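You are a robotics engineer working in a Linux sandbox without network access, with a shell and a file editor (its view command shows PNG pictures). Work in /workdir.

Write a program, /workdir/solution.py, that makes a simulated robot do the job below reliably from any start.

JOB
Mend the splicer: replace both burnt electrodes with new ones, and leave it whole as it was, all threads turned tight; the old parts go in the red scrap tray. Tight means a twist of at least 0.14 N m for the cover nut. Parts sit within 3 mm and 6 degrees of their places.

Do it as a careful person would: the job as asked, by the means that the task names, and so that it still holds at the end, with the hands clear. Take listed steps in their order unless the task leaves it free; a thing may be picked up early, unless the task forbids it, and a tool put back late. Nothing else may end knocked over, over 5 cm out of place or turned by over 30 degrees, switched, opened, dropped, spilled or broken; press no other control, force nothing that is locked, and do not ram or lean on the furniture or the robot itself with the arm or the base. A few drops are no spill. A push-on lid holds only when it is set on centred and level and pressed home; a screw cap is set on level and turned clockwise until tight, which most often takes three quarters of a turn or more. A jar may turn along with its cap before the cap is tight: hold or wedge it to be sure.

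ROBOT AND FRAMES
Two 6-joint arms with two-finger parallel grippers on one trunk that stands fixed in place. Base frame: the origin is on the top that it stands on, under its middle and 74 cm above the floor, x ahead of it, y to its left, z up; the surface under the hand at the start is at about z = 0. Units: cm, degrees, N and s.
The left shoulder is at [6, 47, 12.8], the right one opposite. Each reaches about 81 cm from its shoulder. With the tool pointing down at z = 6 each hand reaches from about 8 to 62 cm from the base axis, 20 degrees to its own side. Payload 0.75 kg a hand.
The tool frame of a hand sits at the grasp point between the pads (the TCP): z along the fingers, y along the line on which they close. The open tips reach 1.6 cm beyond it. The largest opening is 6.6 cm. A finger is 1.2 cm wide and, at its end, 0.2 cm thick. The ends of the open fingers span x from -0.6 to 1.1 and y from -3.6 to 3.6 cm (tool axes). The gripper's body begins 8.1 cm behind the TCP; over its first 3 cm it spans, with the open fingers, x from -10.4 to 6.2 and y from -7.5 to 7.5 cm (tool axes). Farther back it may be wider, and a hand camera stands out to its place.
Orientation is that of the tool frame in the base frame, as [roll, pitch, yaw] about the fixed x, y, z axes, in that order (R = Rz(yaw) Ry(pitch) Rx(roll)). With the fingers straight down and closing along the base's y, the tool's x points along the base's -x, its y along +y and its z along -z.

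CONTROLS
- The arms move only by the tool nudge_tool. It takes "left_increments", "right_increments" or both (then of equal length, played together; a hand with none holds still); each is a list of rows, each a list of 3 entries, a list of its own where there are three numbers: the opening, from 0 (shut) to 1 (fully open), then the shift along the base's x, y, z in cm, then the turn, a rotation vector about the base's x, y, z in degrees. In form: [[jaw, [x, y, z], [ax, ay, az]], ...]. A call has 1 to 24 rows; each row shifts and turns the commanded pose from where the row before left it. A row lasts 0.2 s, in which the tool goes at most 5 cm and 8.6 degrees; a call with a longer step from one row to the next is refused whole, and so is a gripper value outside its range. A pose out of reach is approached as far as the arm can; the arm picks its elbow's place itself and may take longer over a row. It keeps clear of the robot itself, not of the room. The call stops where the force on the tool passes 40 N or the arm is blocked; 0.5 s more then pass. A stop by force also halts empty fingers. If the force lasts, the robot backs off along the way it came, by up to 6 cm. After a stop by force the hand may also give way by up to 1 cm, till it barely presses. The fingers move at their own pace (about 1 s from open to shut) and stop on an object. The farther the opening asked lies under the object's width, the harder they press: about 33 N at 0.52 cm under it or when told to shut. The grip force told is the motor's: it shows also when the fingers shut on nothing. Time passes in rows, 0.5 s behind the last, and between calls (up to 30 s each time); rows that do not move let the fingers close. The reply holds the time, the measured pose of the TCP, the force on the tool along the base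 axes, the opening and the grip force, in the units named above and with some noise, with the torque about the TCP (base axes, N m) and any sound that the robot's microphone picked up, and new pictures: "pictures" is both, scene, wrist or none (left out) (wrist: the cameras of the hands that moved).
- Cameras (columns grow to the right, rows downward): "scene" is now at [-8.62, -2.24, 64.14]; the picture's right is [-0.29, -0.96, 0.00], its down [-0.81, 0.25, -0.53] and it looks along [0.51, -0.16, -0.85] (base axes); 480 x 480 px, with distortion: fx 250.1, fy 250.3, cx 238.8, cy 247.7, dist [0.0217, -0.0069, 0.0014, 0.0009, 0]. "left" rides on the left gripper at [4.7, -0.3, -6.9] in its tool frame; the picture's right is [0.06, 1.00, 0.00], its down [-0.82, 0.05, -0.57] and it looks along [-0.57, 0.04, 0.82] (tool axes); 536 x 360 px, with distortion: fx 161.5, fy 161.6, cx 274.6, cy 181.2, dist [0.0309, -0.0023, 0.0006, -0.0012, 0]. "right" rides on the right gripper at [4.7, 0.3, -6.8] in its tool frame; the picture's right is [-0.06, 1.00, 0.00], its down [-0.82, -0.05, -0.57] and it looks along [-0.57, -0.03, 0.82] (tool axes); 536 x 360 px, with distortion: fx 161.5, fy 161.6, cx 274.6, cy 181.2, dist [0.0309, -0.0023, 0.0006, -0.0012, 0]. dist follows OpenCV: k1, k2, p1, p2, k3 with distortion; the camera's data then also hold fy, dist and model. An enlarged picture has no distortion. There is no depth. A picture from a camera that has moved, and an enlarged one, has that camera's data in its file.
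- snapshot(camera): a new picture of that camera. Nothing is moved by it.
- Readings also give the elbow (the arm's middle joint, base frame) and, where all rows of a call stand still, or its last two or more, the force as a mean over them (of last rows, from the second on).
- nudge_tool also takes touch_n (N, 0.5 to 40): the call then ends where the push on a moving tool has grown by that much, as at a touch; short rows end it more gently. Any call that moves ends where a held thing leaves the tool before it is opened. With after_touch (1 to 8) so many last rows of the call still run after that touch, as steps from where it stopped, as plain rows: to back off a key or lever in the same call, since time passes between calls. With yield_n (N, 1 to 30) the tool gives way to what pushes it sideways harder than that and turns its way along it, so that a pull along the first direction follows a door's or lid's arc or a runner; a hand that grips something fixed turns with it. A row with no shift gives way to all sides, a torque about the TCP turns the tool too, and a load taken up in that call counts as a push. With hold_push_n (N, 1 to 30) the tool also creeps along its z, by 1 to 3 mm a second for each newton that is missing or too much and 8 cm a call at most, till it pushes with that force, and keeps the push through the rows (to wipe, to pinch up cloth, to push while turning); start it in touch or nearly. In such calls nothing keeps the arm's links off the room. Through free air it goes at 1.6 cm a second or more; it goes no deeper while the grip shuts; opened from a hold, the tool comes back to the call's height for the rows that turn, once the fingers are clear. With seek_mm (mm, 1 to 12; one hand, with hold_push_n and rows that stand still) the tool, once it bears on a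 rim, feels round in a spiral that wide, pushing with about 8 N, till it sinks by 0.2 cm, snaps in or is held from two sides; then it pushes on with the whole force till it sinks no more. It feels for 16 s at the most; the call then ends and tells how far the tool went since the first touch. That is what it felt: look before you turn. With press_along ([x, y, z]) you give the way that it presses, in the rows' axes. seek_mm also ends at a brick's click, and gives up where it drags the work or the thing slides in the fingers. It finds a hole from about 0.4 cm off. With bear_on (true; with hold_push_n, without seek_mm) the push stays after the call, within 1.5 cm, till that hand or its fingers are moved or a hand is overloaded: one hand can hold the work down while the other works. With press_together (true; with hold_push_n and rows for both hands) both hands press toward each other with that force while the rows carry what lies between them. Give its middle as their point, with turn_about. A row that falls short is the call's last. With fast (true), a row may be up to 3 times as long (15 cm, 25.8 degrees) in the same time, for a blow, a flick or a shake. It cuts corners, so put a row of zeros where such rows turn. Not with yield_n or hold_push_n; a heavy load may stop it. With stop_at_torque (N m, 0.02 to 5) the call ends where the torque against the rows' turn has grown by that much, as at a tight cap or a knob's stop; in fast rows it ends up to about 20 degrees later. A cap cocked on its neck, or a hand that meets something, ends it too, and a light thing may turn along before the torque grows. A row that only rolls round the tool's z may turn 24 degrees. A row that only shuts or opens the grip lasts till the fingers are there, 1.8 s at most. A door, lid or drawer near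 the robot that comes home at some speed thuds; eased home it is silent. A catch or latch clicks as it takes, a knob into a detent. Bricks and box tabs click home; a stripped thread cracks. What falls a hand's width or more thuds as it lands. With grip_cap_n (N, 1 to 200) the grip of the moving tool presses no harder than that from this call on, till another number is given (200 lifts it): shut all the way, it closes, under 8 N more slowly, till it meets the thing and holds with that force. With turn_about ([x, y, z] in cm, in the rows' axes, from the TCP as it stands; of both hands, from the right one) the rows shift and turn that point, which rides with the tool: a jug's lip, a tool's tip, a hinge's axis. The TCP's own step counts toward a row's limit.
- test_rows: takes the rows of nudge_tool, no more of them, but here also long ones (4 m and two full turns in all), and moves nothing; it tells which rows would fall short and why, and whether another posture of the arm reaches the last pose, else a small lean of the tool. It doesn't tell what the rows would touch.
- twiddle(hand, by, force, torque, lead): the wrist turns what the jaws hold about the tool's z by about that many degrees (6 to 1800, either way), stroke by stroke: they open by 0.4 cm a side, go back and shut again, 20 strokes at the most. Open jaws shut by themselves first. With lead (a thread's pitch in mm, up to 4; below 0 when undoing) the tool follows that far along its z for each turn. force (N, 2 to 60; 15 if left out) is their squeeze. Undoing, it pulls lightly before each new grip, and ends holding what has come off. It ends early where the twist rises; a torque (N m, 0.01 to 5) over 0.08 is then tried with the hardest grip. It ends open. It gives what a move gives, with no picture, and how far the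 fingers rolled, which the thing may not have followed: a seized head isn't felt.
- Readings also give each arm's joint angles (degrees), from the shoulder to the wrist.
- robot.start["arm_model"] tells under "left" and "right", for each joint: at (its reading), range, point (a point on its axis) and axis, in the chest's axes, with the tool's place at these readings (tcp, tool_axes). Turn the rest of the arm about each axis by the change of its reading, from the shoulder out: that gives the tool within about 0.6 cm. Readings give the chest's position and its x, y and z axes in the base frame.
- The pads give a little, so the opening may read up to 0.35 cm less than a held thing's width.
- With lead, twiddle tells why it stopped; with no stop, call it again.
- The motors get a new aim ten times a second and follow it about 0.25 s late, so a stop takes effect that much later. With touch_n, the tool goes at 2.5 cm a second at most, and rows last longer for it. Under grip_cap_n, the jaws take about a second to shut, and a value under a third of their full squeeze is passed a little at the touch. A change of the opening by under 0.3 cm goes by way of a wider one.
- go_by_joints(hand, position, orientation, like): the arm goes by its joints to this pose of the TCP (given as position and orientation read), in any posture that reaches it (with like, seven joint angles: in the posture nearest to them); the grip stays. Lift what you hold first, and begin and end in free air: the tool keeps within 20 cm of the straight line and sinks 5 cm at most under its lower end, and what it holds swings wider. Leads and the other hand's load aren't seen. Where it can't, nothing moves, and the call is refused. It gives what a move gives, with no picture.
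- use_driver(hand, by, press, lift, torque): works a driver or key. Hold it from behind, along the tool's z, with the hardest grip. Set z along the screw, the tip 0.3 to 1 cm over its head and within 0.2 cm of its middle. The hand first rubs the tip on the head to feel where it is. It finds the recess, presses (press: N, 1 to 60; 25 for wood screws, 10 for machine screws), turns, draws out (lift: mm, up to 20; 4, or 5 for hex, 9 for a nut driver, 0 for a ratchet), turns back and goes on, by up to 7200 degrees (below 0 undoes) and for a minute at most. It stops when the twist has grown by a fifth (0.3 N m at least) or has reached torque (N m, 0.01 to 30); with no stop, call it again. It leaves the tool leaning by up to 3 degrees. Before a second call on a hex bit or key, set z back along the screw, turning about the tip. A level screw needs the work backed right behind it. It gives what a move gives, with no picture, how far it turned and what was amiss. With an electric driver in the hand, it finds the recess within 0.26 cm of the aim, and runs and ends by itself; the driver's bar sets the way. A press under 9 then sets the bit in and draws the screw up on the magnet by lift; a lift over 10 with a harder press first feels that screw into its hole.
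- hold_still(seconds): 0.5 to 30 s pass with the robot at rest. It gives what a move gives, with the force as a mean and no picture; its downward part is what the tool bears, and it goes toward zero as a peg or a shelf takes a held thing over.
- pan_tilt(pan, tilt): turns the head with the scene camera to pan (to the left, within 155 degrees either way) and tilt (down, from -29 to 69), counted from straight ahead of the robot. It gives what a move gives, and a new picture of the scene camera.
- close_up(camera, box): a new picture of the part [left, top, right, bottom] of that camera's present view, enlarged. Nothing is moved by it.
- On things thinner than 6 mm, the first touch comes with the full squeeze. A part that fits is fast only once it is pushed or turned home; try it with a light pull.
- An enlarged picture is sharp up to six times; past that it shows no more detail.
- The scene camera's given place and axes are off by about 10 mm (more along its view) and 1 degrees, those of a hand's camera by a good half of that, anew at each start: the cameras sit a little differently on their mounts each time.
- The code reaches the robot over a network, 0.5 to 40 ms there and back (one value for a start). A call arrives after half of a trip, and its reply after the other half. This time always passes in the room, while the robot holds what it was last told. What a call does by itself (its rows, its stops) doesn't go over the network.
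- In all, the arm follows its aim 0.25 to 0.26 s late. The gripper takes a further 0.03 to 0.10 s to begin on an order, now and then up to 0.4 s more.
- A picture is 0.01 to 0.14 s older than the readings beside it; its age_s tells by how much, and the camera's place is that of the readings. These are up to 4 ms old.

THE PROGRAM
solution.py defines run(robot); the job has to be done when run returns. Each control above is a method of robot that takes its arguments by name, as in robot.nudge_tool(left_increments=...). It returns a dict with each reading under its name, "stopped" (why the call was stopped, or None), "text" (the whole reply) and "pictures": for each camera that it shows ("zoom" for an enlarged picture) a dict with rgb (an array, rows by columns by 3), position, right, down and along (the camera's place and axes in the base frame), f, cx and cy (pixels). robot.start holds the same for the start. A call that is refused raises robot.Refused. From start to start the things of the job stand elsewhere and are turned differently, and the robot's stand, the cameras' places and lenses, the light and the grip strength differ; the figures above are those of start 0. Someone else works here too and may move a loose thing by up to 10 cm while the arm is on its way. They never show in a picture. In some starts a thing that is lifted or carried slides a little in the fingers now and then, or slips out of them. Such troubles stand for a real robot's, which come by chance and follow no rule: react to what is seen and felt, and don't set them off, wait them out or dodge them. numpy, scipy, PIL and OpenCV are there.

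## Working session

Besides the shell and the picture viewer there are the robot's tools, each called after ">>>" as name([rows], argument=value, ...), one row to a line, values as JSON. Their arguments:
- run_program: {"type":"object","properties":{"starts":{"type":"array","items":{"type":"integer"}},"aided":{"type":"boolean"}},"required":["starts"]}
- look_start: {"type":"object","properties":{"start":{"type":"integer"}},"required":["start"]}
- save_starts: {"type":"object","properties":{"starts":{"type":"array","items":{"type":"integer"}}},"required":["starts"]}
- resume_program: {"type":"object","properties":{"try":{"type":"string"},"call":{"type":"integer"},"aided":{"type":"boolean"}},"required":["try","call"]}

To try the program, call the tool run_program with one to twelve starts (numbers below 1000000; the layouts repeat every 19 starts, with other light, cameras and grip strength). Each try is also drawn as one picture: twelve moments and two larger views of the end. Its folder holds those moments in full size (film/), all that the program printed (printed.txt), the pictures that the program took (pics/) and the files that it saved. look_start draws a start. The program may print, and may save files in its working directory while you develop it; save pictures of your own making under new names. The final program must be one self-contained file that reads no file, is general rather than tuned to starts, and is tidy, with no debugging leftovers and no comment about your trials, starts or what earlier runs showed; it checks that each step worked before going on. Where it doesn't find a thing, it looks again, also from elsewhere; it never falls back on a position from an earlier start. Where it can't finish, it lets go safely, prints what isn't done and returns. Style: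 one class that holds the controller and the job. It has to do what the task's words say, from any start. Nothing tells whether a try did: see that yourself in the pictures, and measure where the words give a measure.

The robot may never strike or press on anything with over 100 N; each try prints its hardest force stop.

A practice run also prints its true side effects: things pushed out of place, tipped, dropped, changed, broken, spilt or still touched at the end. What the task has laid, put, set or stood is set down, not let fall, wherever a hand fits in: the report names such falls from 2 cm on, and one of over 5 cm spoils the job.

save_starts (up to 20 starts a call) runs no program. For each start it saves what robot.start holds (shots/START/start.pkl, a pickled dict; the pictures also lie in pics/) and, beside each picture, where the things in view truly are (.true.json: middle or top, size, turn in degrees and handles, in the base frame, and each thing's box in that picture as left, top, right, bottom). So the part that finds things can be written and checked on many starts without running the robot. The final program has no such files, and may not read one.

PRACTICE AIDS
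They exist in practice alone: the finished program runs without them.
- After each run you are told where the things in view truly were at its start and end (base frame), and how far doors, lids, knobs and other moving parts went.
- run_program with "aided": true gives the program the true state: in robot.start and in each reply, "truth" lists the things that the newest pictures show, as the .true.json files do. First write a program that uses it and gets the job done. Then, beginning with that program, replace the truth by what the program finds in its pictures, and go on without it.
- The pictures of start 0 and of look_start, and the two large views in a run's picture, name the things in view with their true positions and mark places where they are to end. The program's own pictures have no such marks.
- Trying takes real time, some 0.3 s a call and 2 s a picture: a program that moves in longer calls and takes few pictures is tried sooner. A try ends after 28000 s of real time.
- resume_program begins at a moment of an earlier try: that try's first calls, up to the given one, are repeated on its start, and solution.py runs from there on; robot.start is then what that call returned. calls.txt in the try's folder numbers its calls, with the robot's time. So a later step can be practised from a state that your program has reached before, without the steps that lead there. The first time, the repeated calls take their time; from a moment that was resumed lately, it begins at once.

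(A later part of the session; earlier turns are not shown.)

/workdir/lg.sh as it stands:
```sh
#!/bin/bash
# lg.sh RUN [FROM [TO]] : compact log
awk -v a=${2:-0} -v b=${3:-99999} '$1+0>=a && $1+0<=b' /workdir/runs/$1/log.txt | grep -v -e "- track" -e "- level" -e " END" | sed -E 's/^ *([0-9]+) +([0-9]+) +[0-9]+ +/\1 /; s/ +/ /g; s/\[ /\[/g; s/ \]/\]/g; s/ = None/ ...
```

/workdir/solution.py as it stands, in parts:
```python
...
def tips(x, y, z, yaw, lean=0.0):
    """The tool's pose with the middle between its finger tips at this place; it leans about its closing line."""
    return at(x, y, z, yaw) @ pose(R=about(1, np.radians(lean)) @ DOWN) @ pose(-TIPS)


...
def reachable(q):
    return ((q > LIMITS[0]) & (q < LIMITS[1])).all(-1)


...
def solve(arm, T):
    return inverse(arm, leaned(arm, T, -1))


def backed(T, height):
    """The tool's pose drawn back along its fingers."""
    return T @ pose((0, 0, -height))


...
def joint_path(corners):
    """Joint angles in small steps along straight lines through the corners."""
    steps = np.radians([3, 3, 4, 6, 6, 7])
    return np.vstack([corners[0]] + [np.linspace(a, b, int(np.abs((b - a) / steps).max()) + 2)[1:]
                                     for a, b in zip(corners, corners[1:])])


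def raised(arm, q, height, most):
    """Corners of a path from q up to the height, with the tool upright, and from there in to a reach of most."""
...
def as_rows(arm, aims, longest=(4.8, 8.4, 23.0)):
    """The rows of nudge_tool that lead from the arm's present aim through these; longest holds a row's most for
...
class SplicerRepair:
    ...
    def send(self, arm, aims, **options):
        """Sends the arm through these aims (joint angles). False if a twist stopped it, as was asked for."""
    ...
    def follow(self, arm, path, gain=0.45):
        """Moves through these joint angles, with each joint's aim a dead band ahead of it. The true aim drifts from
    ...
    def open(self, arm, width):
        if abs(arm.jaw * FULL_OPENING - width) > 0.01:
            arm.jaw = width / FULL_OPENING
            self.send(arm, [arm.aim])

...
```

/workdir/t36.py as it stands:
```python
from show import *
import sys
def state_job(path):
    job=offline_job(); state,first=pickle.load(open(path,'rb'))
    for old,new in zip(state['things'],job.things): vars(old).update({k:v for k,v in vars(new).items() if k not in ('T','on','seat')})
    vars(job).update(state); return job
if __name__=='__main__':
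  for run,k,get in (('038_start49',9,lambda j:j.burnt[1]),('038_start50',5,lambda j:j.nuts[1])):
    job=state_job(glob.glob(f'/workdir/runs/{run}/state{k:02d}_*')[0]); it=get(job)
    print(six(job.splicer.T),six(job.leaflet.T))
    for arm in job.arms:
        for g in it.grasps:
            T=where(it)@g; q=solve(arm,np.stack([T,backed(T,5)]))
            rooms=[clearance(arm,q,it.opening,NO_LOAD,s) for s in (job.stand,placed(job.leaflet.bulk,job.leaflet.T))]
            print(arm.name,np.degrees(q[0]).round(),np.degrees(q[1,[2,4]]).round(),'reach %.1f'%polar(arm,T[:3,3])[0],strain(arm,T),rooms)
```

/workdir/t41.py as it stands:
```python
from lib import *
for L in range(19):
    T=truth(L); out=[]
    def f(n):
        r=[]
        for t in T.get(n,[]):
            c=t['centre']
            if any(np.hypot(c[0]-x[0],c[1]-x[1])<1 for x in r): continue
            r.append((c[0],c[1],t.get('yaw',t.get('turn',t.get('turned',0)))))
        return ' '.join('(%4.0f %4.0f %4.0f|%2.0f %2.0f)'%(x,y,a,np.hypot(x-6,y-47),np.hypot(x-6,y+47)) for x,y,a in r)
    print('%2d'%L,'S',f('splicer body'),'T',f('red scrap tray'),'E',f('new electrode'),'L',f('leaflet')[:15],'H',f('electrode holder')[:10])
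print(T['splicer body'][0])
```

```bash
cd /workdir && cat t60.py t61.py t67.py t68.py; python3 t41.py 2>&1 | tail -22
```

```text
from t36 import *
def prep(path):
    job=state_job(path); job.misses=[]; job.finds=[]
    job.robot=NS(test_rows=lambda **k:{'text':''}); job.make_way=lambda arm=None:None
    for a in job.arms: a.q=solve(a,a.home); a.T=a.home; a.aim=a.q; a.width=3
    n=[0]; ca=job.can_approach
    def c(*a): n[0]+=1; return ca(*a)
    job.can_approach=c; job.n=n
    return job
def desc(w): return '%s %.1f grasp %s w%.1f to %s %s'%(w.arm.name,w.cost,six(w.grasp.T@pose(TIPS,DOWN)).round(1),w.grasp.width,w.carrier and w.carrier.name,six(w.place).round())
def chain(job,it,carrier):
    for k in range(4):
        t=time.time(); job.n[0]=0
        try: w=job.plan(it,carrier)
        except Setback as e: print('   FAIL',e,job.n,'%.0fs'%(time.time()-t)); return
        print('  ',it.name,desc(w),job.n,'%.0fs'%(time.time()-t),flush=True)
        it.on,it.T=w.carrier,w.place
        if w.carrier is carrier: return
if __name__=='__main__':
    job=prep(glob.glob('runs/043_start50/state08_*')[0])
    for it in job.burnt: chain(job,it,job.tray)
    for it in job.new: chain(job,it,job.splicer)
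from t60 import *
seen=set()
for run in sorted(glob.glob('runs/04[0-3]_start*')+glob.glob('runs/03[0-9]_start*'),reverse=True):
    L=int(run.split('start')[1])%19; f=glob.glob(run+'/state08_*')
    if L in seen or not f or L%2!=int(sys.argv[1]): continue
    try: job=prep(f[0]); job.table.places
    except Exception as e: continue
    seen.add(L); print('LAYOUT',L,run)
    for it in job.burnt: chain(job,it,job.tray)
    for it in job.new: chain(job,it,job.splicer)
from t60 import *
job=prep(glob.glob('runs/044_start69/state10_*')[0]); L,R=job.arms
print('leaf',six(job.leaflet.T),'lean',np.degrees(R.lean),np.degrees(L.lean),job.head_error)
S=[]
with open('runs/044_start69/sends.pkl','rb') as f:
    try:
        while 1: S.append(pickle.load(f))
    except EOFError: pass
true=placed(job.leaflet.bulk,at(17.4,-14.3,0,86))
def parts(q,solids,w=3.6):
    T,e,wr=forward(R,q); T=leaned(R,T)
    out={}
    for n,P in (('fing',apply(T,wireframe(fingers(w),1.))),('hand',apply(T,HAND)),('upper',np.linspace(R.shoulder,e,15)),('fore',np.linspace(e,wr,15)),('wrist',np.linspace(wr,backed(T,13)[:3,3],8))):
        d=distance(P,solids); out[n]='%.1f@%s'%(d.min(),P[d.argmin()].round())
    return out
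for s in S:
    if s[0] in (691,664,456,455,466,465,462,552) or s[0] in (772,771):
        for tag,q in (('aim',s[4][-1]),('got',s[5])):
            print(s[0],s[1],tag,np.degrees(q).round(),forward(R,q)[0][:3,3]); print('   est',parts(q,placed(job.leaflet.bulk,job.leaflet.T))); print('   true',parts(q,true)); print('   mast',parts(q,job.stand[:2]))
from t60 import *
job=prep(glob.glob('runs/044_start78/state10_*')[0]); L,R=job.arms; it=job.new[0]
print(six(where(it)),R.shoulder,np.degrees(R.lean),job.head_error)
for T in (it.T.copy(),at(6.9,-35,0,37+180),at(7.45,-35.6,0,-144.8)):
    it.T=T; print(six(T))
    G=makeshifts(it,[]); W=where(it)@np.array([g.T for g in G]); st=strain(R,W)
    q=solve(R,W); pl=clearance(R,q,3.,NO_LOAD,job.stand)
    body=polar(R,backed(W,8.1)[:,:3,3])[0]
    c=job.pick_costs(R,it,G)
    for k in np.argsort(st+[g.cost for g in G])[:14]: print('  ',six(G[k].T@pose(TIPS,DOWN)).round(1),G[k].width,G[k].opening,'gc %.1f strain %.1f body %.1f plate %.2f cost %.1f'%(G[k].cost,st[k],body[k],pl[k],c[k]),np.degrees(q[k]).round())
 0 S (  19    2  -89|47 51) T (  20  -27  -90|75 24) E (  12  -16 -150|63 32) (  25   -9  -50|59 42) L (  40  -13  -91 H (   6  -24
 1 S (  19   -8  -99|56 41) T (  18  -27  -76|75 24) E (   8  -20  -98|67 28) (   2  -11  139|58 36) L (  44   -5  -94 H (   6  -28
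 2 S (  16   -3  -88|51 45) T (  20  -27  -90|75 24) E (   8  -22   24|69 25) (   7  -35   37|82 12) L (  45   -6  -84 H (   6  -23
 3 S (  15   -5   83|53 43) T (   6   22   90|25 69) E (  27   27   71|29 77) (   7    8  104|39 55) L  H (  11    9
 4 S (  16    5  -75|43 53) T (  16  -18   62|66 30) E (  -2  -34  149|82 15) (  -7  -26   25|74 25) L (  40    0  -94 H (   1  -24
 5 S (  17    3  -34|45 51) T (  20  -19    3|67 31) E (   9  -35  145|82 12) (  -2  -36  145|83 14) L (  41  -14  -90 H (   6  -24
 6 S (  17   -5 -101|53 43) T (  20  -27  -90|75 24) E (  -2  -30 -141|77 19) (  12  -21  -16|69 26) L  H (   6  -24
 7 S (  19   -9 -107|57 40) T (  20  -32  -90|80 20) E (  -0  -36   75|83 13) (   1  -24  175|71 24) L (  47  -12  -94 H (   6  -28
 8 S (  16    5  -81|44 53) T (  20  -27  -90|75 24) E (   8  -11  175|58 36) (   8  -32   51|79 15) L (  42  -16  -86 H (   6  -24
 9 S (  18   -4  -58|53 44) T (  19  -22  167|70 28) E (   4  -31  -97|78 16) (  -2  -23  115|70 26) L (  47  -11  -83 H (   6  -24
10 S (  23    8   90|42 58) T (  10   27   90|20 74) E (  32   25  -78|34 77) (   6    8  162|39 55) L  H (  24   24
11 S (  14   -6  -97|53 42) T (  14  -22  -90|70 26) E (   6  -26  141|73 21) (  -4  -10  -63|58 38) L  H 
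12 S (  41  -13  101|70 49) T (  36   22   90|39 75) E (  40   11   -1|50 67) (  48   10   50|56 71) L (  17  -14   86 H (  49   18
13 S (  21    6  -81|44 55) T (  19  -13 -160|62 36) E (   9   -8   -4|55 39) (  26  -26  -52|75 29) L (  49  -13  -87 H (   6  -24
14 S (  18   -4 -106|52 45) T (  20  -27  -90|75 24) E (  11  -31 -115|78 17) (   3  -14   47|61 33) L (  44   -4 -108 H (   6  -24
15 S (  21   -2  144|52 47) T (  10   27   90|20 74) E (  30   34 -155|28 84) (  32   25   -6|34 76) L  H (  24   24
16 S (  19  -13   60|62 36) T  E (   2    9   27|38 56) (  14    3   81|45 51) L  H (  19   18
17 S (  17   -3  106|51 46) T (   7   16 -115|31 63) E (  17   30   63|20 78) (  12   27  163|21 75) L  H (  19   18
18 S (  16   -7  -65|55 41) T (  20  -27  -90|75 24) E (   3  -33    0|80 14) (   7    7   63|40 54) L (  49   -9  -82 H (   6  -24
{'name': 'splicer body', 'centre': [15.8, -7.4, 6.3], 'size': [14.8, 15.0, 12.6], 'yaw': -65.0, 'tilt': 0, 'foot_top_z': [0.0, 12.6]}
```

```bash
cd /workdir && W=200 ./lg.sh 044_start69 420 700 | grep -v "  match" | cut -c1-200 | head -120
```

```text
421 match v85 splicer q 0.91 d 4.8 [40.24 -13.41 10.93 -0.23 -0.59 102.72] shift [-0.58 0.11 0.8]
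422 chart v86
434 - plan first burnt el scrap tray = 
434 > pick first burnt el
437 - travel right [38.6 -16.14 15.5 22.15 -18.02 99.93] 
438 match v87 splicer q 0.81 d 0.9 [41.05 -13.41 10.41 -0.21 -0.46 101.34] shift [0.23 0.11 0.29]
438 match v87 first burnt el q 0.88 d 0.2 [38.37 -14. 10.42 0.12 -0.49 101.8] shift [0.02 -0.03 0.04]
440 match v88 splicer q 0.83 d 0.3 [41.04 -13.46 10.37 -0.13 0.32 101.24] shift [0.04 -0.03 -0.01]
440 match v88 first burnt el q 0.84 d 0.2 [38.42 -14. 10.4 -0.19 -1.09 101.78] shift [0.01 0.01 -0.03]
441 - settle right [38.54 -14.53 12.42 22.16 -18.02 99.97] calls 1 err [-0.02 0. 0.02]
445 - lower right [38.42 -14. 11.25 22.16 -18.02 99.97] 0.50 = 0.01 calls 4 err [-0.11 -0.05 -0.01]
446 - settle right [38.42 -14. 11.25 22.16 -18.02 99.97] calls 1 err [0.05 0.02 -0.1]
448 - shut right first burnt el g1.6 w 1.51 tw 0.00 q5 -78.0 lag 0.08 z 12.94
450 < pick = True 
450 > put first burnt el
450 > set_down first burnt el 
451 test_rows right hand would fall short: row 13, 14, 15, 16 (row 13: the arm would meet the robot's body; short by 1.5 cm and 1.0 degrees; another posture of the 
454 - travel right [2.93 11.86 5.5 19.6 -19.8 88.36] 
455 match v89 first burnt el q 1.00 d 2.1 [2.97 12.19 4.12 0.31 -0.97 90.09] shift [-0.03 0.25 -0.19]
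455 - check_hold right v89 first burnt el = True held [-0.25 0.02 1.16 0.32 -24.15 -0.2]
462 - lower right [2.98 13.75 -0.04 19.18 -18.68 88.35] = 0.95 calls 6 err [0.01 -0.07 -1.01]
462 < set_down = True 
466 match v90 first burnt el q 1.00 d 0.1 [2.99 13.84 -0.21 0.12 -0.26 90.37] shift [-0.01 -0.23 -0.02]
466 < put = True 
470 match v91 splicer q 0.92 d 3.2 [40.22 -13.4 10.95 -0.19 -0.58 102.73] shift [-0.83 0.04 0.56]
471 chart v92
473 - plan first burnt el scrap tray = 
473 > pick first burnt el
477 - travel left [2.99 13.82 5.09 -0. 0.38 -179.63] 
478 match v93 first burnt el q 0.99 d 1.2 [3.81 14.43 -0.22 0.28 -0.15 91.79] shift [0.82 0.58 -0.01]
480 match v94 first burnt el q 1.00 d 0.3 [3.77 14.48 -0.26 0.42 0.09 91.34] shift [-0.04 0.05 -0.04]
480 - settle left [3.77 14.48 1.34 -0.14 -0. -178.65] calls 0 err [0.05 -0.08 -0.26]
485 - lower left [3.77 14.48 0.04 -0.14 -0. -178.65] 0.50 = -0.26 calls 5 err [-0.03 -0.2 0.27]
489 - settle left [3.77 14.48 0.04 -0.14 -0. -178.65] calls 4 err [-0.02 -0. 0.]
491 - shut left first burnt el g1.2 w 1.12 tw 0.03 q5 80.4 lag 0.09 z 1.66
492 < pick = True 
492 > put first burnt el
492 > set_down first burnt el 
495 - travel left [33.77 23.93 5.72 0.01 0.2 -58.94] 
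496 match v95 scrap tray q 0.95 d 0.9 [35.86 22.46 -0.13 -0.17 -0.37 -87.98] shift [0.77 0.04 -0.13]
496 match v95 first burnt el q 0.86 d 0.1 [34.05 24.09 5.34 -0.08 0.07 -148.76] shift [0.04 -0.04 0.01]
496 - check_hold left v95 first burnt el = True held [0.01 -0.14 0.42 -0.58 0.27 89.98]
504 - lower left [34.43 24.03 -0.5 0.09 0.59 -57.99] = 1.22 calls 6 err [-0.16 0.24 -1.22]
504 < set_down = True 
508 match v96 scrap tray q 0.99 d 0.3 [36.09 22.42 -0.07 -0.28 0.31 -87.91] shift [0.23 -0.04 0.06]
508 match v96 first burnt el q 0.87 d 0.1 [34.67 23.75 0.46 -0.47 0.13 -147.91] shift [-0.24 0.12 0.1]
508 < put = True 
508 ===== 9 scrap the second burnt el
508 > move second burnt el scrap tray
511 match v97 splicer q 0.92 d 3.1 [40.22 -13.41 10.94 -0.19 -0.58 102.73] shift [-0.83 0.04 0.56]
512 chart v98
524 - plan second burnt el scrap tray = 
524 > pick second burnt el
527 - travel right [44.11 -14.99 15.77 22.05 -18.1 99.44] 
528 match v99 splicer q 0.90 d 0.1 [41.02 -13.43 10.36 -0.16 -0.1 101.57] shift [-0.03 0.02 -0.02]
528 match v99 second burnt el q 0.81 d 0.2 [43.65 -12.93 10.42 0.18 0.38 -78.87] shift [0.01 -0.04 0.05]
530 match v100 splicer q 0.86 d 0.1 [41.01 -13.47 10.4 -0.13 0.09 101.24] shift [0.01 -0.04 0.02]
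530 match v100 second burnt el q 0.87 d 0.1 [43.65 -12.98 10.43 -0.13 0.93 -79.44] shift [-0.01 0. -0.01]
531 - settle right [43.75 -13.52 12.46 21.9 -18.19 98.78] calls 1 err [-0.04 0.11 0.28]
535 - lower right [43.65 -12.98 11.28 21.9 -18.19 98.78] 0.50 = 0.08 calls 4 err [0.05 0.11 -0.03]
537 - settle right [43.65 -12.98 11.28 21.9 -18.19 98.78] calls 2 err [-0.07 -0. 0.]
539 - shut right second burnt el g1.6 w 1.51 tw -0.09 q5 -76.5 lag -0.02 z 12.88
541 < pick = True 
541 > put second burnt el
541 > set_down second burnt el 
542 test_rows right hand would fall short: row 14, 15, 16 (row 14: the arm would meet the robot's body; short by 7.2 cm and 5.0 degrees; another posture of the arm 
545 - travel right [3.03 11.88 5.4 19.51 -19.67 88.2] 
546 match v101 second burnt el q 0.98 d 3.1 [3.3 12.11 4.43 0.32 1.15 -91.18] shift [0.05 0.29 -0.2]
546 - check_hold right v101 second burnt el = True held [0.27 -0.01 1.07 -36.97 0.74 -175.03]
553 - lower right [2.99 13.73 -0.13 18.38 -19.14 89.69] = 0.90 calls 6 err [-0.03 -0.23 -0.94]
553 < set_down = True 
557 match v102 second burnt el q 1.00 d 0.2 [2.98 13.99 -0.18 0.23 0.17 -89.41] shift [-0.06 -0.26 0.08]
557 < put = True 
561 match v103 splicer q 0.92 d 2.9 [40.22 -13.41 10.94 -0.18 -0.54 102.69] shift [-0.79 0.05 0.54]
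562 chart v104
564 - plan second burnt el scrap tray = 
564 > pick second burnt el
567 - travel left [2.98 13.96 5.12 -0. 0.39 -179.41] 
568 match v105 second burnt el q 1.00 d 1.6 [3.88 14.58 -0.2 0.11 0.29 -86.94] shift [0.91 0.6 -0.02]
570 match v106 second burnt el q 1.00 d 0.4 [3.81 14.61 -0.25 -0.25 0.45 -87.22] shift [-0.08 0.03 -0.05]
571 - settle left [3.81 14.61 1.35 -0.06 -0. -177.22] calls 1 err [0.06 -0.08 -0.06]
575 - lower left [3.8 14.61 0.05 -0.06 -0. -177.22] 0.50 = -0.02 calls 4 err [-0.02 0.03 0.02]
575 - settle left [3.8 14.61 0.05 -0.06 -0. -177.22] calls 0 err [-0.02 0.03 0.02]
577 - shut left second burnt el g1.2 w 1.12 tw 0.06 q5 78.7 lag 0.37 z 1.65
578 < pick = True 
578 > put second burnt el
578 > set_down second burnt el 
581 - travel left [37.51 21.03 5.63 -0.18 0.49 -57.45] 
582 match v107 scrap tray q 0.93 d 0.4 [35.9 22.3 -0.12 -0.46 0.84 -87.84] shift [-0.19 -0.12 -0.06]
582 match v107 second burnt el q 0.85 d 0.4 [37.74 20.93 5.3 -0.71 -0. 32.97] shift [0.07 -0.01 -0.02]
582 - check_hold left v107 second burnt el = True held [-0.01 0.09 0.32 0.62 1.33 -89.91]
589 - lower left [37.21 20.92 -0.6 0.21 1.36 -57.76] = 1.25 calls 5 err [-0.14 0.11 -1.26]
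589 < set_down = True 
593 match v108 scrap tray q 0.97 d 1.3 [35.91 22.36 -0.09 -0.57 0.91 -87.8] shift [0.01 0.06 0.03]
593 match v108 second burnt el q 0.95 d 0.2 [37.39 20.78 0.42 0.21 0.68 32.54] shift [-0.03 -0.02 0.07]
593 < put = True 
593 ===== 10 fit the first new el
593 > move first new el splicer
596 match v109 splicer q 0.93 d 2.9 [40.23 -13.41 10.94 -0.17 -0.53 102.69] shift [-0.78 0.05 0.54]
597 chart v110
605 test_rows left hand would fall short: row 13, 14, 15, 16 (row 13: the arm would meet the robot's body; short by 2.3 cm and 1.0 degrees; another posture of the a
608 - plan first new el splicer = 
608 > pick first new el
611 - travel left [48.68 9.64 5.39 0.02 -0.01 -40.13] 
612 match v111 el holder q 0.82 d 0.6 [48.68 18.64 0.05 -0.14 -0.21 -87.06] shift [0.02 -0.59 0.05]
612 match v111 first new el q 0.99 d 1.0 [49.12 9.44 0.08 0.19 -0.33 -126.89] shift [0.44 -0.2 -0.01]
614 match v112 first new el q 0.98 d 0.5 [49.13 9.44 -0.02 0.49 -0.69 -127.15] shift [0.01 -0. -0.1]
619 - settle left [49.13 9.44 1.58 -0. -0.01 -37.15] calls 5 err [-0.04 0.04 -0.28]
624 - lower left [49.13 9.44 0.28 -0. -0.01 -37.15] 0.50 = -0.38 calls 5 err [0.03 -0.02 0.43]
627 - settle left [49.13 9.44 0.28 -0. -0.01 -37.15] calls 3 err [0.09 0.03 0.07]
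629 - shut left first new el g1.2 w 1.12 tw -0.05 q5 -5.0 lag 0.02 z 1.51
630 < pick = True 
630 > put first new el
630 > set_down first new el 
634 - travel left [3.17 14.06 4.93 0.48 0.42 -179.91] 
635 match v113 first new el q 0.89 d 0.7 [3.13 14.09 5.42 1.77 0.39 90.53] shift [-0.01 0.09 0.01]
635 - check_hold left v113 first new el = True held [-0. -0.21 -0.07 -0.59 1.71 89.61]
643 - lower left [3.21 14. -1.27 -2.29 1.13 179.6] = 0.96 calls 7 err [0.06 -0.04 -1.]
643 < set_down = True 
647 match v114 first new el q 0.99 d 0.3 [3.05 14. -0.04 0.22 0.25 89.81] shift [0.11 -0.04 0.16]
```

```bash
cd /workdir && W=220 ./lg.sh 044_start69 645 780 | cut -c1-220 | head -70; python3 t67.py 2>&1 | head -60
```

```text
647 match v114 first new el q 0.99 d 0.3 [3.05 14. -0.04 0.22 0.25 89.81] shift [0.11 -0.04 0.16]
647 < put = True 
651 match v115 splicer q 0.92 d 2.9 [40.23 -13.41 10.94 -0.17 -0.53 102.69] shift [-0.78 0.05 0.54]
652 chart v116
660 - plan first new el splicer = 
660 > pick first new el
664 - travel right [3.07 11.89 5.35 19.78 -19.39 88.19] 
665 match v117 first new el q 1.00 d 1.3 [2.13 13.38 -0.07 0.32 0.06 89.89] shift [-0.91 -0.62 -0.03]
665 < pick = False 
677 test_rows right hand would fall short: row 15, 16 (row 15: the arm would meet the robot's body; short by 5.3 cm and 1.0 degrees; no clear posture reaches the la
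680 test_rows right hand would fall short: row 15, 16 (row 15: the arm would meet the robot's body; short by 0.4 cm and 0.0 degrees; another posture of the arm reac
681 test_rows right hand would fall short: row 15, 16 (row 15: the arm would meet the robot's body; short by 0.4 cm and 0.0 degrees; another posture of the arm reac
682 test_rows right hand would fall short: row 15, 16 (row 15: the arm would meet the robot's body; short by 0.4 cm and 0.0 degrees; another posture of the arm reac
685 - plan first new el splicer = 
685 > pick first new el
690 STOP stopped in row 5 (right hand): the force on the tool passed its limit at 40 N (the readings are from after the stop); the commanded pose is now the me
691 SETBACK in follow right (52, 6) : the right arm was stopped: stopped in row 5 (right hand): the force on the tool passed its limit at 40 N (the readings are from after the stop); the commanded pose is now the measure
691 > recover first new el
692 > survey [10]
698 > find None splicer [41.01 -13.46 10.4] 14
700 < find = True on None [41.18 -13.64 10. 0. 0. 102.68]
700 > find None scrap tray [35.91 22.36 -0.09] 14
702 < find = True on None [35.12 22.39 0. 0. 0. -89.16]
702 > find None el holder [48.68 18.64 0.05] 14
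704 < find = True on None [48.75 19.23 0. 0. 0. -88.53]
704 > find None second new el [40.18 10.15 0.04] 14
706 < find = True on None [40.18 10.15 0.04 -0.08 0.14 177.98]
706 > find None wind hood [38.99 -37.09 -0.09] 14
708 < find = True on None [39.22 -37.23 0.24 0.12 0. 1.53]
708 > find None mirror bridge [38.92 -51.87 -0.04] 14
710 < find = True on None [39.22 -52.03 0.4 -0.25 -0.33 92.24]
710 > find None first cover nut [48.16 -48.99 -0.07] 14
712 < find = True on None [48.75 -49.09 0.21 -0.27 -0.08 89.95]
712 > find None second cover nut [-3.09 -18.99 -0.08] 14
714 < find = True on None [-3.42 -19.82 0.09 -0.06 0.17 177.31]
714 > find None first el cover [51.01 -40.02 0.01] 14
716 < find = True on None [51.43 -40.01 0.32 -0.39 -0.5 91.47]
716 > find None second el cover [50.92 -57.86 -0.02] 14
718 < find = True on None [51.7 -57.91 0.31 -0.09 -0.37 1.77]
718 > retrieve first new el False
718 > leads first new el
719 match v139 splicer q 0.92 d 6.3 [40.25 -13.42 10.9 -0.21 -0.56 102.7] shift [-0.92 0.22 0.9]
720 chart v140
720 < leads = [0. 2.7 0.] | [6.9 -25.7 0.] 
725 > find left first new el [2.13 13.38 -0.07] 13.00 [2.1 13.4 -0.1] (0.8, 0.3, 0.8, 12.0)
727 < find = True on None [3.24 14.07 -0.02 -0.13 0.12 89.48]
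727 < retrieve = True 
738 test_rows right hand would fall short: row 14, 15, 16 (row 14: the arm would meet the robot's body; short by 4.1 cm and 3.0 degrees; another posture of the arm 
739 - plan first new el splicer = 
739 > pick first new el
741 test_rows right hand would fall short: row 14, 15, 16 (row 14: the arm would meet the robot's body; short by 3.8 cm and 3.0 degrees; another posture of the arm 
744 - travel right [3.22 11.97 5.37 19.36 -19.56 87.95] 
745 match v143 first new el q 1.00 d 1.8 [2.16 13.34 -0.07 0.04 -0.03 89.72] shift [-1.08 -0.73 -0.05]
745 < pick = False 
746 test_rows right hand would fall short: row 2, 3, 4, 5, 6 (row 2: the arm would meet the robot's body; short by 5.9 cm and 4.0 degrees; another posture of the ar
758 test_rows right hand would fall short: row 15, 16 (row 15: the arm would meet the robot's body; short by 4.9 cm and 1.0 degrees; no clear posture reaches the la
761 test_rows right hand would fall short: row 16 (row 16: the arm would meet the robot's body; short by 5.4 cm and 0.0 degrees; another posture of the arm reaches 
762 test_rows right hand would fall short: row 16 (row 16: the arm would meet the robot's body; short by 5.5 cm and 0.0 degrees; another posture of the arm reaches 
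763 test_rows right hand would fall short: row 16 (row 16: the arm would meet the robot's body; short by 5.6 cm and 0.0 degrees; another posture of the arm reaches 
766 - plan first new el splicer = 
766 > pick first new el
772 SETBACK in follow right (52, 6) : the right hand did not get to where it was sent
772 > recover first new el
773 > survey [10]
779 > find None splicer [41.18 -13.64 10.] 14
leaf [ 15.5 -14.5   0.    0.    0.   87. ] lean [-1.4   0.79  0.  ] [-2.52 -2.18  0.  ] [2.85 0.8  0.  ]
456 right aim [93. 39. 69.  1. 46.  3.] [ 3.05 13.79  4.81]
   est {'fing': '5.0@[ 5. 12.  5.]', 'hand': '5.2@[ 5.  3. 12.]', 'upper': '3.9@[  5. -27.  29.]', 'fore': '4.3@[  5. -19.  31.]', 'wrist': '9.0@[ 3.  8. 17.]'}
   true {'fing': '4.9@[ 5. 13.  5.]', 'hand': '6.3@[5. 5. 8.]', 'upper': '4.9@[  5. -25.  31.]', 'fore': '5.0@[  5. -21.  32.]', 'wrist': '11.0@[ 3.  8. 17.]'}
   mast {'fing': '4.7@[-0. 11.  7.]', 'hand': '2.7@[-4.  6. 13.]', 'upper': '24.5@[  5. -30.  27.]', 'fore': '9.6@[ 4.  1. 24.]', 'wrist': '8.8@[ 3.  8. 17.]'}
456 right got [93. 40. 70.  1. 46.  2.] [ 2.98 13.29  3.87]
   est {'fing': '4.5@[ 5. 12.  4.]', 'hand': '5.0@[ 5.  3. 11.]', 'upper': '4.0@[  5. -27.  29.]', 'fore': '4.1@[  5. -19.  31.]', 'wrist': '8.8@[ 3.  8. 17.]'}
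   true {'fing': '4.1@[ 6. 12.  4.]', 'hand': '6.1@[5. 5. 7.]', 'upper': '5.0@[  5. -25.  31.]', 'fore': '5.1@[  5. -21.  31.]', 'wrist': '10.8@[ 3.  8. 16.]'}
   mast {'fing': '4.3@[-0. 10.  6.]', 'hand': '2.3@[-4.  6. 13.]', 'upper': '24.4@[  5. -30.  27.]', 'fore': '9.3@[ 4.  1. 23.]', 'wrist': '8.3@[ 3.  8. 16.]'}
462 right aim [93. 40. 70.  1. 43.  3.] [ 2.97 13.94  4.17]
   est {'fing': '4.9@[ 7. 12.  5.]', 'hand': '5.1@[ 5.  3. 11.]', 'upper': '4.0@[  5. -27.  29.]', 'fore': '4.2@[  5. -19.  31.]', 'wrist': '8.9@[ 3.  8. 17.]'}
   true {'fing': '4.6@[ 5. 12.  5.]', 'hand': '6.2@[5. 5. 7.]', 'upper': '5.0@[  5. -25.  31.]', 'fore': '5.1@[  5. -21.  31.]', 'wrist': '10.9@[ 3.  8. 16.]'}
   mast {'fing': '4.8@[-0. 11.  6.]', 'hand': '2.5@[1. 4. 9.]', 'upper': '24.4@[  5. -30.  27.]', 'fore': '9.2@[ 4.  1. 23.]', 'wrist': '8.4@[ 3.  8. 16.]'}
462 right got [93. 41. 70.  1. 44.  3.] [ 2.97 13.44  2.56]
   est {'fing': '4.0@[ 7. 11.  4.]', 'hand': '4.7@[ 5.  3. 10.]', 'upper': '3.8@[  5. -25.  30.]', 'fore': '4.3@[  5. -21.  31.]', 'wrist': '8.7@[ 3.  7. 16.]'}
   true {'fing': '3.8@[ 7. 11.  4.]', 'hand': '5.4@[5. 5. 6.]', 'upper': '5.1@[  5. -23.  32.]', 'fore': '5.1@[  5. -23.  32.]', 'wrist': '10.6@[ 3.  8. 14.]'}
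   mast {'fing': '4.4@[-0. 10.  5.]', 'hand': '2.0@[1. 4. 8.]', 'upper': '24.1@[  5. -30.  26.]', 'fore': '8.8@[ 4.  1. 22.]', 'wrist': '7.8@[ 3.  8. 14.]'}
465 right aim [93. 31. 75. -0. 47.  4.] [ 2.96 11.47  9.24]
   est {'fing': '7.1@[ 5. 11.  7.]', 'hand': '4.7@[10. 10. 21.]', 'upper': '3.8@[  5. -32.  29.]', 'fore': '4.7@[  4. -12.  31.]', 'wrist': '7.9@[ 3.  2. 27.]'}
   true {'fing': '7.1@[ 5. 11.  7.]', 'hand': '4.5@[10.  3. 18.]', 'upper': '4.6@[  5. -31.  31.]', 'fore': '5.9@[  4. -16.  32.]', 'wrist': '9.8@[ 3.  2. 27.]'}
   mast {'fing': '5.5@[ 1. 11.  8.]', 'hand': '1.1@[-5.  4. 18.]', 'upper': '26.4@[  5. -32.  29.]', 'fore': '10.4@[ 3.  0. 28.]', 'wrist': '9.3@[ 3.  6. 21.]'}
465 right got [93. 33. 75.  0. 47.  4.] [ 3.1  11.28  6.99]
   est {'fing': '4.9@[ 5. 11.  5.]', 'hand': '4.7@[ 5.  3. 10.]', 'upper': '3.5@[  5. -30.  30.]', 'fore': '4.7@[  4. -15.  31.]', 'wrist': '8.6@[ 4.  3. 25.]'}
   true {'fing': '4.9@[ 5. 11.  5.]', 'hand': '4.5@[11.  3. 16.]', 'upper': '4.9@[  5. -30.  30.]', 'fore': '5.4@[  5. -17.  32.]', 'wrist': '10.6@[ 4.  3. 25.]'}
   mast {'fing': '4.4@[ 1. 10.  7.]', 'hand': '0.9@[-4.  4. 16.]', 'upper': '25.9@[  5. -32.  28.]', 'fore': '10.0@[ 4.  1. 26.]', 'wrist': '8.7@[ 3.  6. 19.]'}
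552 right aim [93. 41. 71. -0. 43.  2.] [ 2.9  13.49  2.18]
   est {'fing': '3.9@[ 5. 11.  4.]', 'hand': '4.6@[ 5.  3. 10.]', 'upper': '4.0@[  5. -25.  30.]', 'fore': '4.2@[  5. -21.  31.]', 'wrist': '8.8@[ 3.  8. 15.]'}
   true {'fing': '3.7@[ 7. 11.  4.]', 'hand': '5.0@[5. 5. 5.]', 'upper': '5.1@[  5. -23.  31.]', 'fore': '5.1@[  5. -23.  31.]', 'wrist': '10.6@[ 3.  8. 14.]'}
   mast {'fing': '4.4@[-0. 10.  5.]', 'hand': '1.9@[1. 4. 7.]', 'upper': '24.0@[  5. -30.  26.]', 'fore': '8.4@[ 3.  1. 22.]', 'wrist': '7.5@[ 3.  8. 14.]'}
552 right got [93. 41. 70. -0. 43.  2.] [ 3.01 13.58  2.37]
   est {'fing': '4.0@[ 5. 11.  4.]', 'hand': '4.6@[ 5.  3. 10.]', 'upper': '3.9@[  5. -25.  30.]', 'fore': '4.2@[  5. -21.  31.]', 'wrist': '8.7@[ 3.  7. 16.]'}
   true {'fing': '3.9@[ 7. 11.  4.]', 'hand': '5.2@[5. 5. 5.]', 'upper': '5.0@[  5. -23.  31.]', 'fore': '5.0@[  5. -23.  31.]', 'wrist': '10.6@[ 3.  8. 14.]'}
   mast {'fing': '4.5@[-0. 11.  5.]', 'hand': '2.0@[1. 4. 8.]', 'upper': '24.0@[  5. -30.  26.]', 'fore': '8.6@[ 4.  1. 22.]', 'wrist': '7.7@[ 3.  8. 14.]'}
664 right aim [93. 33. 75.  0. 45.  3.] [ 2.99 11.61  7.24]
   est {'fing': '5.2@[ 5. 12.  5.]', 'hand': '4.8@[ 5.  3. 10.]', 'upper': '3.5@[  5. -30.  30.]', 'fore': '4.7@[  4. -13.  31.]', 'wrist': '8.7@[ 3.  3. 25.]'}
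   true {'fing': '5.2@[ 5. 12.  5.]', 'hand': '4.7@[11.  4. 16.]', 'upper': '4.9@[  5. -30.  30.]', 'fore': '5.5@[  5. -18.  32.]', 'wrist': '10.6@[ 3.  3. 25.]'}
   mast {'fing': '4.6@[ 0. 10.  7.]', 'hand': '1.0@[-4.  4. 16.]', 'upper': '26.0@[  5. -32.  28.]', 'fore': '9.9@[ 4.  1. 26.]', 'wrist': '8.7@[ 3.  6. 19.]'}
664 right got [93. 34. 75.  1. 46.  3.] [ 3.12 11.47  6.87]
   est {'fing': '4.8@[ 5. 11.  5.]', 'hand': '4.6@[ 5.  3. 10.]', 'upper': '3.5@[  5. -30.  30.]', 'fore': '4.6@[  5. -15.  31.]', 'wrist': '8.6@[ 4.  3. 25.]'}
   true {'fing': '4.8@[ 5. 11.  5.]', 'hand': '4.7@[11.  4. 15.]', 'upper': '4.9@[  5. -30.  30.]', 'fore': '5.4@[  5. -17.  32.]', 'wrist': '10.5@[ 4.  3. 25.]'}
   mast {'fing': '4.3@[ 0. 10.  7.]', 'hand': '1.0@[-4.  4. 16.]', 'upper': '25.9@[  5. -32.  28.]', 'fore': '10.0@[ 4.  1. 26.]', 'wrist': '8.8@[ 3.  6. 19.]'}
691 right aim [ 89.  52.  36.  12.  83. -62.] [ 3.14 13.27  7.9 ]
   est {'fing': '5.8@[ 3. 11.  6.]', 'hand': '5.2@[12. 11. 17.]', 'upper': '4.2@[  7. -20.  26.]', 'fore': '4.2@[  7. -20.  26.]', 'wrist': '4.7@[ 7. 10. 27.]'}
   true {'fing': '6.7@[ 3. 11.  7.]', 'hand': '7.3@[12. 11. 17.]', 'upper': '5.8@[  7. -20.  26.]', 'fore': '5.8@[  7. -20.  26.]', 'wrist': '6.8@[ 7. 10. 27.]'}
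   mast {'fing': '5.5@[ 3. 10.  8.]', 'hand': '5.0@[-0.  6. 16.]', 'upper': '21.0@[  6. -25.  24.]', 'fore': '13.1@[ 7. -0. 27.]', 'wrist': '13.4@[ 6. 12. 21.]'}
691 right got [ 91.  50.  38.  12.  84. -62.] [ 0.98 12.46  9.39]
   est {'fing': '7.3@[ 0. 11.  8.]', 'hand': '6.4@[10. 10. 19.]', 'upper': '4.6@[  6. -20.  28.]', 'fore': '4.6@[  6. -20.  28.]', 'wrist': '6.0@[ 5. 10. 29.]'}
   true {'fing': '7.4@[ 2. 14.  8.]', 'hand': '7.3@[ 7.  6. 16.]', 'upper': '6.2@[  6. -20.  28.]', 'fore': '6.2@[  6. -20.  28.]', 'wrist': '8.1@[ 5. 10. 29.]'}
   mast {'fing': '5.1@[ 0. 11.  8.]', 'hand': '3.6@[-2.  5. 17.]', 'upper': '21.8@[  6. -20.  28.]', 'fore': '12.3@[ 5. -1. 28.]', 'wrist': '11.8@[ 3. 11. 22.]'}
771 right aim [ 89.  52.  36.  12.  83. -62.] [ 3.17 13.25  7.9 ]
   est {'fing': '5.8@[ 3. 11.  6.]', 'hand': '5.2@[12. 11. 17.]', 'upper': '4.2@[  7. -20.  26.]', 'fore': '4.2@[  7. -20.  26.]', 'wrist': '4.7@[ 7. 10. 27.]'}
   true {'fing': '6.7@[ 3. 11.  7.]', 'hand': '7.3@[12. 11. 17.]', 'upper': '5.8@[  7. -20.  26.]', 'fore': '5.8@[  7. -20.  26.]', 'wrist': '6.7@[ 7. 10. 27.]'}
   mast {'fing': '5.4@[ 3. 11.  7.]', 'hand': '5.0@[-0.  6. 16.]', 'upper': '21.0@[  6. -25.  24.]', 'fore': '13.2@[ 7. -0. 27.]', 'wrist': '13.4@[ 6. 12. 21.]'}
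771 right got [ 91.  52.  37.  12.  84. -61.] [ 0.75 12.68  7.65]
   est {'fing': '6.7@[ 0. 11.  7.]', 'hand': '7.4@[ 9. 11. 17.]', 'upper': '5.2@[  5. -20.  27.]', 'fore': '5.2@[  5. -20.  27.]', 'wrist': '6.9@[ 5. 10. 27.]'}
   true {'fing': '6.9@[ 3. 14.  7.]', 'hand': '7.4@[ 7.  7. 17.]', 'upper': '6.8@[  5. -20.  27.]', 'fore': '6.8@[  5. -20.  27.]', 'wrist': '8.9@[ 5. 10. 27.]'}
   mast {'fing': '4.3@[ 0. 10.  7.]', 'hand': '3.7@[-2.  6. 16.]', 'upper': '21.1@[  5. -20.  27.]', 'fore': '11.5@[ 5. -0. 27.]', 'wrist': '11.6@[ 3. 11. 20.]'}
```

```bash
cd /workdir && cp -r src src_v4 && cat > probe_tail.py <<'EOF'


def run(robot):
    job = SplicerRepair(robot); arm = job.arms[1]
    for a in job.arms:
        home = solve(a, a.home)
        job.follow(a, joint_path([a.q, np.r_[a.q[0], home[1:5], a.q[5]], home])[1:])
    arm.jaw = 2.6 / 6.6
    job.send(arm, [arm.aim])
    out = open('probe.txt', 'w')
    def ok(T):
        end = solve(arm, backed(T, 5)); beyond = solve(arm, T)
        if not (reachable(end) and reachable(beyond)): return False, 'limit'
        path = joint_path([arm.q, *raised(arm, arm.q, 22, 32), *raised(arm, end, 22, 32)[::-1], end])
        aims = np.vstack([path[np.linspace(0, len(path) - 1, 16).astype(int)[1:]], beyond])
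        v = robot.test_rows(right_increments=as_rows(arm, aims, (50, 120, 120)))['text']
        return 'fall short' not in v, v[28:70]
    for bearing, z in ((86, 0.6), (86, 0.3), (110, 0.6)):
      for flip, lean in ((0, 24), (0, 35), (0, 45), (180, -24), (180, -35), (180, -42), (180, -50)):
        row = []
        for askew in ((-45, -30, -15, 0, 15, 30, 45) if (bearing, z) == (86, 0.6) else (-30, 0, 30)):
            lo, hi, why = 9.0, 17.0, ''
            for _ in range(5):
                r = (lo + hi) / 2; b = np.radians(bearing)
                good, w = ok(tips(arm.shoulder[0] + r * np.cos(b), arm.shoulder[1] + r * np.sin(b), z, bearing + flip + askew, lean))
                if good: hi = r
                else: lo, why = r, w
            row.append('%5.2f%s' % (hi, 'L' if why == 'limit' else ' '))
        print(bearing, z, flip, '%3d' % lean, *row, why, file=out, flush=True)
EOF
cat src/[a-d]_*.py probe_tail.py > solution.py; python3 -m py_compile solution.py; python3 t68.py | head -50; grep -n "def sketch" -A6 src/a_vision.py; grep -n "def shifted" -A6 src/a_vision.py
```

```text
[   8.05  -36.15    0.02   -0.03   -0.11 -142.44] [  6.   -46.99  12.8 ] [ 1.57 -1.31  0.  ] [-1.76 -0.01  0.  ]
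[   8.05  -36.15    0.02   -0.03   -0.11 -142.44]
   [  -0.     0.     0.9   31.9   24.4 -101.3] 1.2 2.5 gc 7.6 strain 3.6 body 16.2 plate 0.02 cost inf [ 98.   0. 145. -10.  71.  -8.]
   [  -0.     0.     0.9   31.9   24.4 -101.3] 1.2 3.2 gc 7.6 strain 3.6 body 16.2 plate 0.02 cost inf [ 98.   0. 145. -10.  71.  -8.]
   [  -0.    -0.     0.6   31.9   24.4 -101.3] 1.2 2.5 gc 8.0 strain 3.6 body 16.2 plate 0.02 cost inf [ 98.   1. 145. -10.  70.  -8.]
   [  -0.    -0.     0.6   31.9   24.4 -101.3] 1.2 3.2 gc 8.0 strain 3.6 body 16.2 plate 0.02 cost inf [ 98.   1. 145. -10.  70.  -8.]
   [ -0.   -0.    0.6  27.4  27.4 -86.9] 1.2 2.7 gc 6.9 strain 5.0 body 15.5 plate -0.30 cost inf [106.  -0. 147. -14.  69. -12.]
   [ -0.   -0.    0.6  27.4  27.4 -86.9] 1.2 2.0 gc 6.9 strain 5.0 body 15.5 plate -0.30 cost inf [106.  -0. 147. -14.  69. -12.]
   [  -0.     0.     0.9   36.4   21.  -115.6] 1.2 3.7 gc 9.5 strain 2.8 body 16.7 plate 0.41 cost inf [ 90.   1. 144.  -6.  71.  -4.]
   [  -0.     0.     0.9   36.4   21.  -115.6] 1.2 3.0 gc 9.5 strain 2.8 body 16.7 plate 0.41 cost inf [ 90.   1. 144.  -6.  71.  -4.]
   [  -0.    -0.     0.6   36.4   21.  -115.6] 1.2 3.0 gc 9.9 strain 2.8 body 16.7 plate 0.41 cost inf [ 90.   2. 144.  -6.  71.  -4.]
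   [  -0.    -0.     0.6   36.4   21.  -115.6] 1.2 3.7 gc 9.9 strain 2.8 body 16.7 plate 0.41 cost inf [ 90.   2. 144.  -6.  71.  -4.]
   [ -0.   -0.    0.6  32.8 -32.8  85.6] 1.2 2.0 gc 7.6 strain 5.4 body 15.9 plate -0.27 cost inf [107.   5. 145. -15.  73. 169.]
   [ -0.   -0.    0.6  32.8 -32.8  85.6] 1.2 2.7 gc 7.6 strain 5.4 body 15.9 plate -0.27 cost inf [107.   5. 145. -15.  73. 169.]
   [ -0.    0.    0.9  27.4  27.4 -86.9] 1.2 2.7 gc 8.1 strain 5.0 body 15.5 plate -0.19 cost inf [106.  -1. 147. -14.  69. -13.]
   [ -0.    0.    0.9  27.4  27.4 -86.9] 1.2 2.0 gc 8.1 strain 5.0 body 15.5 plate -0.19 cost inf [106.  -1. 147. -14.  69. -13.]
[   6.9  -35.     0.    -0.    -0.  -143. ]
   [  -0.    -0.     0.9   31.9   24.5 -101.3] 1.2 3.2 gc 7.6 strain 1.7 body 17.4 plate 1.18 cost 13.3 [100.   2. 142.  -8.  71.  -6.]
   [  -0.    -0.     0.9   31.9   24.5 -101.3] 1.2 2.5 gc 7.6 strain 1.7 body 17.4 plate 1.18 cost 13.3 [100.   2. 142.  -8.  71.  -6.]
   [ -0.   -0.    0.6  27.4  27.4 -86.9] 1.2 2.0 gc 6.9 strain 2.5 body 16.8 plate 0.86 cost 15.5 [108.   2. 144. -13.  70. -11.]
   [ -0.   -0.    0.6  27.4  27.4 -86.9] 1.2 2.7 gc 6.9 strain 2.5 body 16.8 plate 0.86 cost 15.5 [108.   2. 144. -13.  70. -11.]
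   [  -0.    -0.     0.6   31.9   24.5 -101.3] 1.2 3.2 gc 8.0 strain 1.7 body 17.4 plate 1.18 cost 13.7 [100.   3. 143.  -8.  71.  -6.]
   [  -0.    -0.     0.6   31.9   24.5 -101.3] 1.2 2.5 gc 8.0 strain 1.7 body 17.4 plate 1.18 cost 13.7 [100.   3. 143.  -8.  71.  -6.]
   [  -0.    -0.     0.6   22.    16.8 -103.3] 1.2 3.2 gc 5.8 strain 4.2 body 15.9 plate 1.14 cost 14.3 [ 98.  -7. 148.  -8.  64.  -9.]
   [  -0.    -0.     0.6   22.    16.8 -103.3] 1.2 2.5 gc 5.8 strain 4.2 body 15.9 plate 1.14 cost 14.3 [ 98.  -7. 148.  -8.  64.  -9.]
   [ -0.   -0.    0.9  27.4  27.4 -86.9] 1.2 2.7 gc 8.1 strain 2.5 body 16.8 plate 0.86 cost 16.7 [108.   1. 144. -13.  70. -11.]
   [ -0.   -0.    0.9  27.4  27.4 -86.9] 1.2 2.0 gc 8.1 strain 2.5 body 16.8 plate 0.86 cost 16.7 [108.   1. 144. -13.  70. -11.]
   [  -0.    -0.     0.9   36.5   21.  -115.6] 1.2 3.7 gc 9.5 strain 1.3 body 17.8 plate 1.57 cost 16.8 [ 92.   3. 141.  -4.  72.  -2.]
   [  -0.    -0.     0.9   36.5   21.  -115.6] 1.2 3.0 gc 9.5 strain 1.3 body 17.8 plate 1.57 cost 16.8 [ 92.   3. 141.  -4.  72.  -2.]
   [ -0.   -0.    0.6  32.9 -32.9  85.6] 1.2 2.0 gc 7.6 strain 3.2 body 17.2 plate 0.89 cost 16.7 [109.   7. 142. -13.  74. 171.]
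   [ -0.   -0.    0.6  32.9 -32.9  85.6] 1.2 2.7 gc 7.6 strain 3.2 body 17.2 plate 0.89 cost 16.7 [109.   7. 142. -13.  74. 171.]
[   7.45  -35.6     0.     -0.     -0.   -144.8 ]
   [   0.     0.     0.9   31.9   24.5 -101.3] 1.2 2.5 gc 7.6 strain 2.5 body 16.9 plate 0.63 cost 16.6 [ 98.   1. 144.  -8.  71.  -7.]
   [   0.     0.     0.9   31.9   24.5 -101.3] 1.2 3.2 gc 7.6 strain 2.5 body 16.9 plate 0.63 cost 16.6 [ 98.   1. 144.  -8.  71.  -7.]
   [  0.    0.    0.6  27.4  27.4 -86.9] 1.2 2.7 gc 6.8 strain 3.5 body 16.2 plate 0.30 cost inf [106.   1. 146. -13.  69. -11.]
   [  0.    0.    0.6  27.4  27.4 -86.9] 1.2 2.0 gc 6.8 strain 3.5 body 16.2 plate 0.30 cost inf [106.   1. 146. -13.  69. -11.]
   [   0.     0.     0.6   31.9   24.5 -101.3] 1.2 3.2 gc 8.0 strain 2.5 body 16.9 plate 0.63 cost 17.0 [ 98.   2. 144.  -8.  70.  -6.]
   [   0.     0.     0.6   31.9   24.5 -101.3] 1.2 2.5 gc 8.0 strain 2.5 body 16.9 plate 0.63 cost 17.0 [ 98.   2. 144.  -8.  70.  -6.]
   [   0.     0.     0.6   22.    16.8 -103.3] 1.2 2.5 gc 5.8 strain 5.4 body 15.3 plate 0.58 cost 18.0 [ 96.  -8. 149.  -8.  64.  -9.]
   [   0.     0.     0.6   22.    16.8 -103.3] 1.2 3.2 gc 5.8 strain 5.4 body 15.3 plate 0.58 cost 18.0 [ 96.  -8. 149.  -8.  64.  -9.]
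   [   0.     0.     0.9   36.5   21.  -115.6] 1.2 3.7 gc 9.5 strain 2.0 body 17.2 plate 1.02 cost 19.7 [ 90.   2. 143.  -4.  72.  -2.]
   [   0.     0.     0.9   36.5   21.  -115.6] 1.2 3.0 gc 9.5 strain 2.0 body 17.2 plate 1.02 cost 19.7 [ 90.   2. 143.  -4.  72.  -2.]
   [  0.    0.    0.9  27.4  27.4 -86.9] 1.2 2.0 gc 8.1 strain 3.5 body 16.2 plate 0.30 cost inf [106.   0. 146. -13.  70. -11.]
   [  0.    0.    0.9  27.4  27.4 -86.9] 1.2 2.7 gc 8.1 strain 3.5 body 16.2 plate 0.30 cost inf [106.   0. 146. -13.  70. -11.]
   [ -0.    0.    0.6  32.9 -32.9  85.6] 1.2 2.7 gc 7.6 strain 4.1 body 16.7 plate 0.33 cost 20.6 [107.   6. 143. -13.  74. 171.]
   [ -0.    0.    0.6  32.9 -32.9  85.6] 1.2 2.0 gc 7.6 strain 4.1 body 16.7 plate 0.33 cost 20.6 [107.   6. 143. -13.  74. 171.]
75:def sketch(T):
76-    """A key that poses share if they are much alike."""
77-    return tuple((T[:3] * [5, 5, 5, 0.5]).round().flat)
78-
79-
80-def spaced(points, least):
81-    """The points, without those that lie nearer than this to an earlier one."""
70:def shifted(A, B):
71-    """Whether two poses differ by more than a camera's error."""
72-    return apart(A, B) > 2.5 or np.degrees(np.linalg.norm(gap(A, B)[3:])) > 14
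73-
74-
75-def sketch(T):
76-    """A key that poses share if they are much alike."""
```

>>> run_program(starts=[78], aided=true)

```text
start 78: the program ran to its end; ended at 20 s after 293 calls; force stops 0; side effects: none; picture: runs/045_start78/film.png
truly, at the start (base frame, cm): splicer body middle [15.5, -3.4, 6.3], turned -88.0 degrees; new electrode middle [8.1, -21.6, 1.2], turned 24.0 degrees; new electrode middle [6.9, -35.0, 0.6], turned 37.0 degrees; wind hood middle [15.6, -3.4, 12.9], turned -88.0 degrees; red scrap tray top [19.5, -27.0, 0.4], turned -90.0 degrees; red scrap tray middle [19.5, -27.0, 1.3], turned -90.0 degrees; leaflet middle [44.7, -5.6, 13.3], turned -84.0 degrees; electrode holder middle [5.5, -23.2, 0.5], turned -57.0 degrees
truly, at the end (base frame, cm): splicer body middle [15.5, -3.4, 6.3], turned -88.0 degrees; new electrode middle [8.1, -21.6, 1.2], turned 24.0 degrees; new electrode middle [6.9, -35.0, 0.6], turned 37.0 degrees; wind hood middle [15.6, -3.4, 12.9], turned -88.0 degrees; red scrap tray top [19.5, -27.0, 0.4], turned -90.0 degrees; red scrap tray middle [19.5, -27.0, 1.3], turned -90.0 degrees
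```

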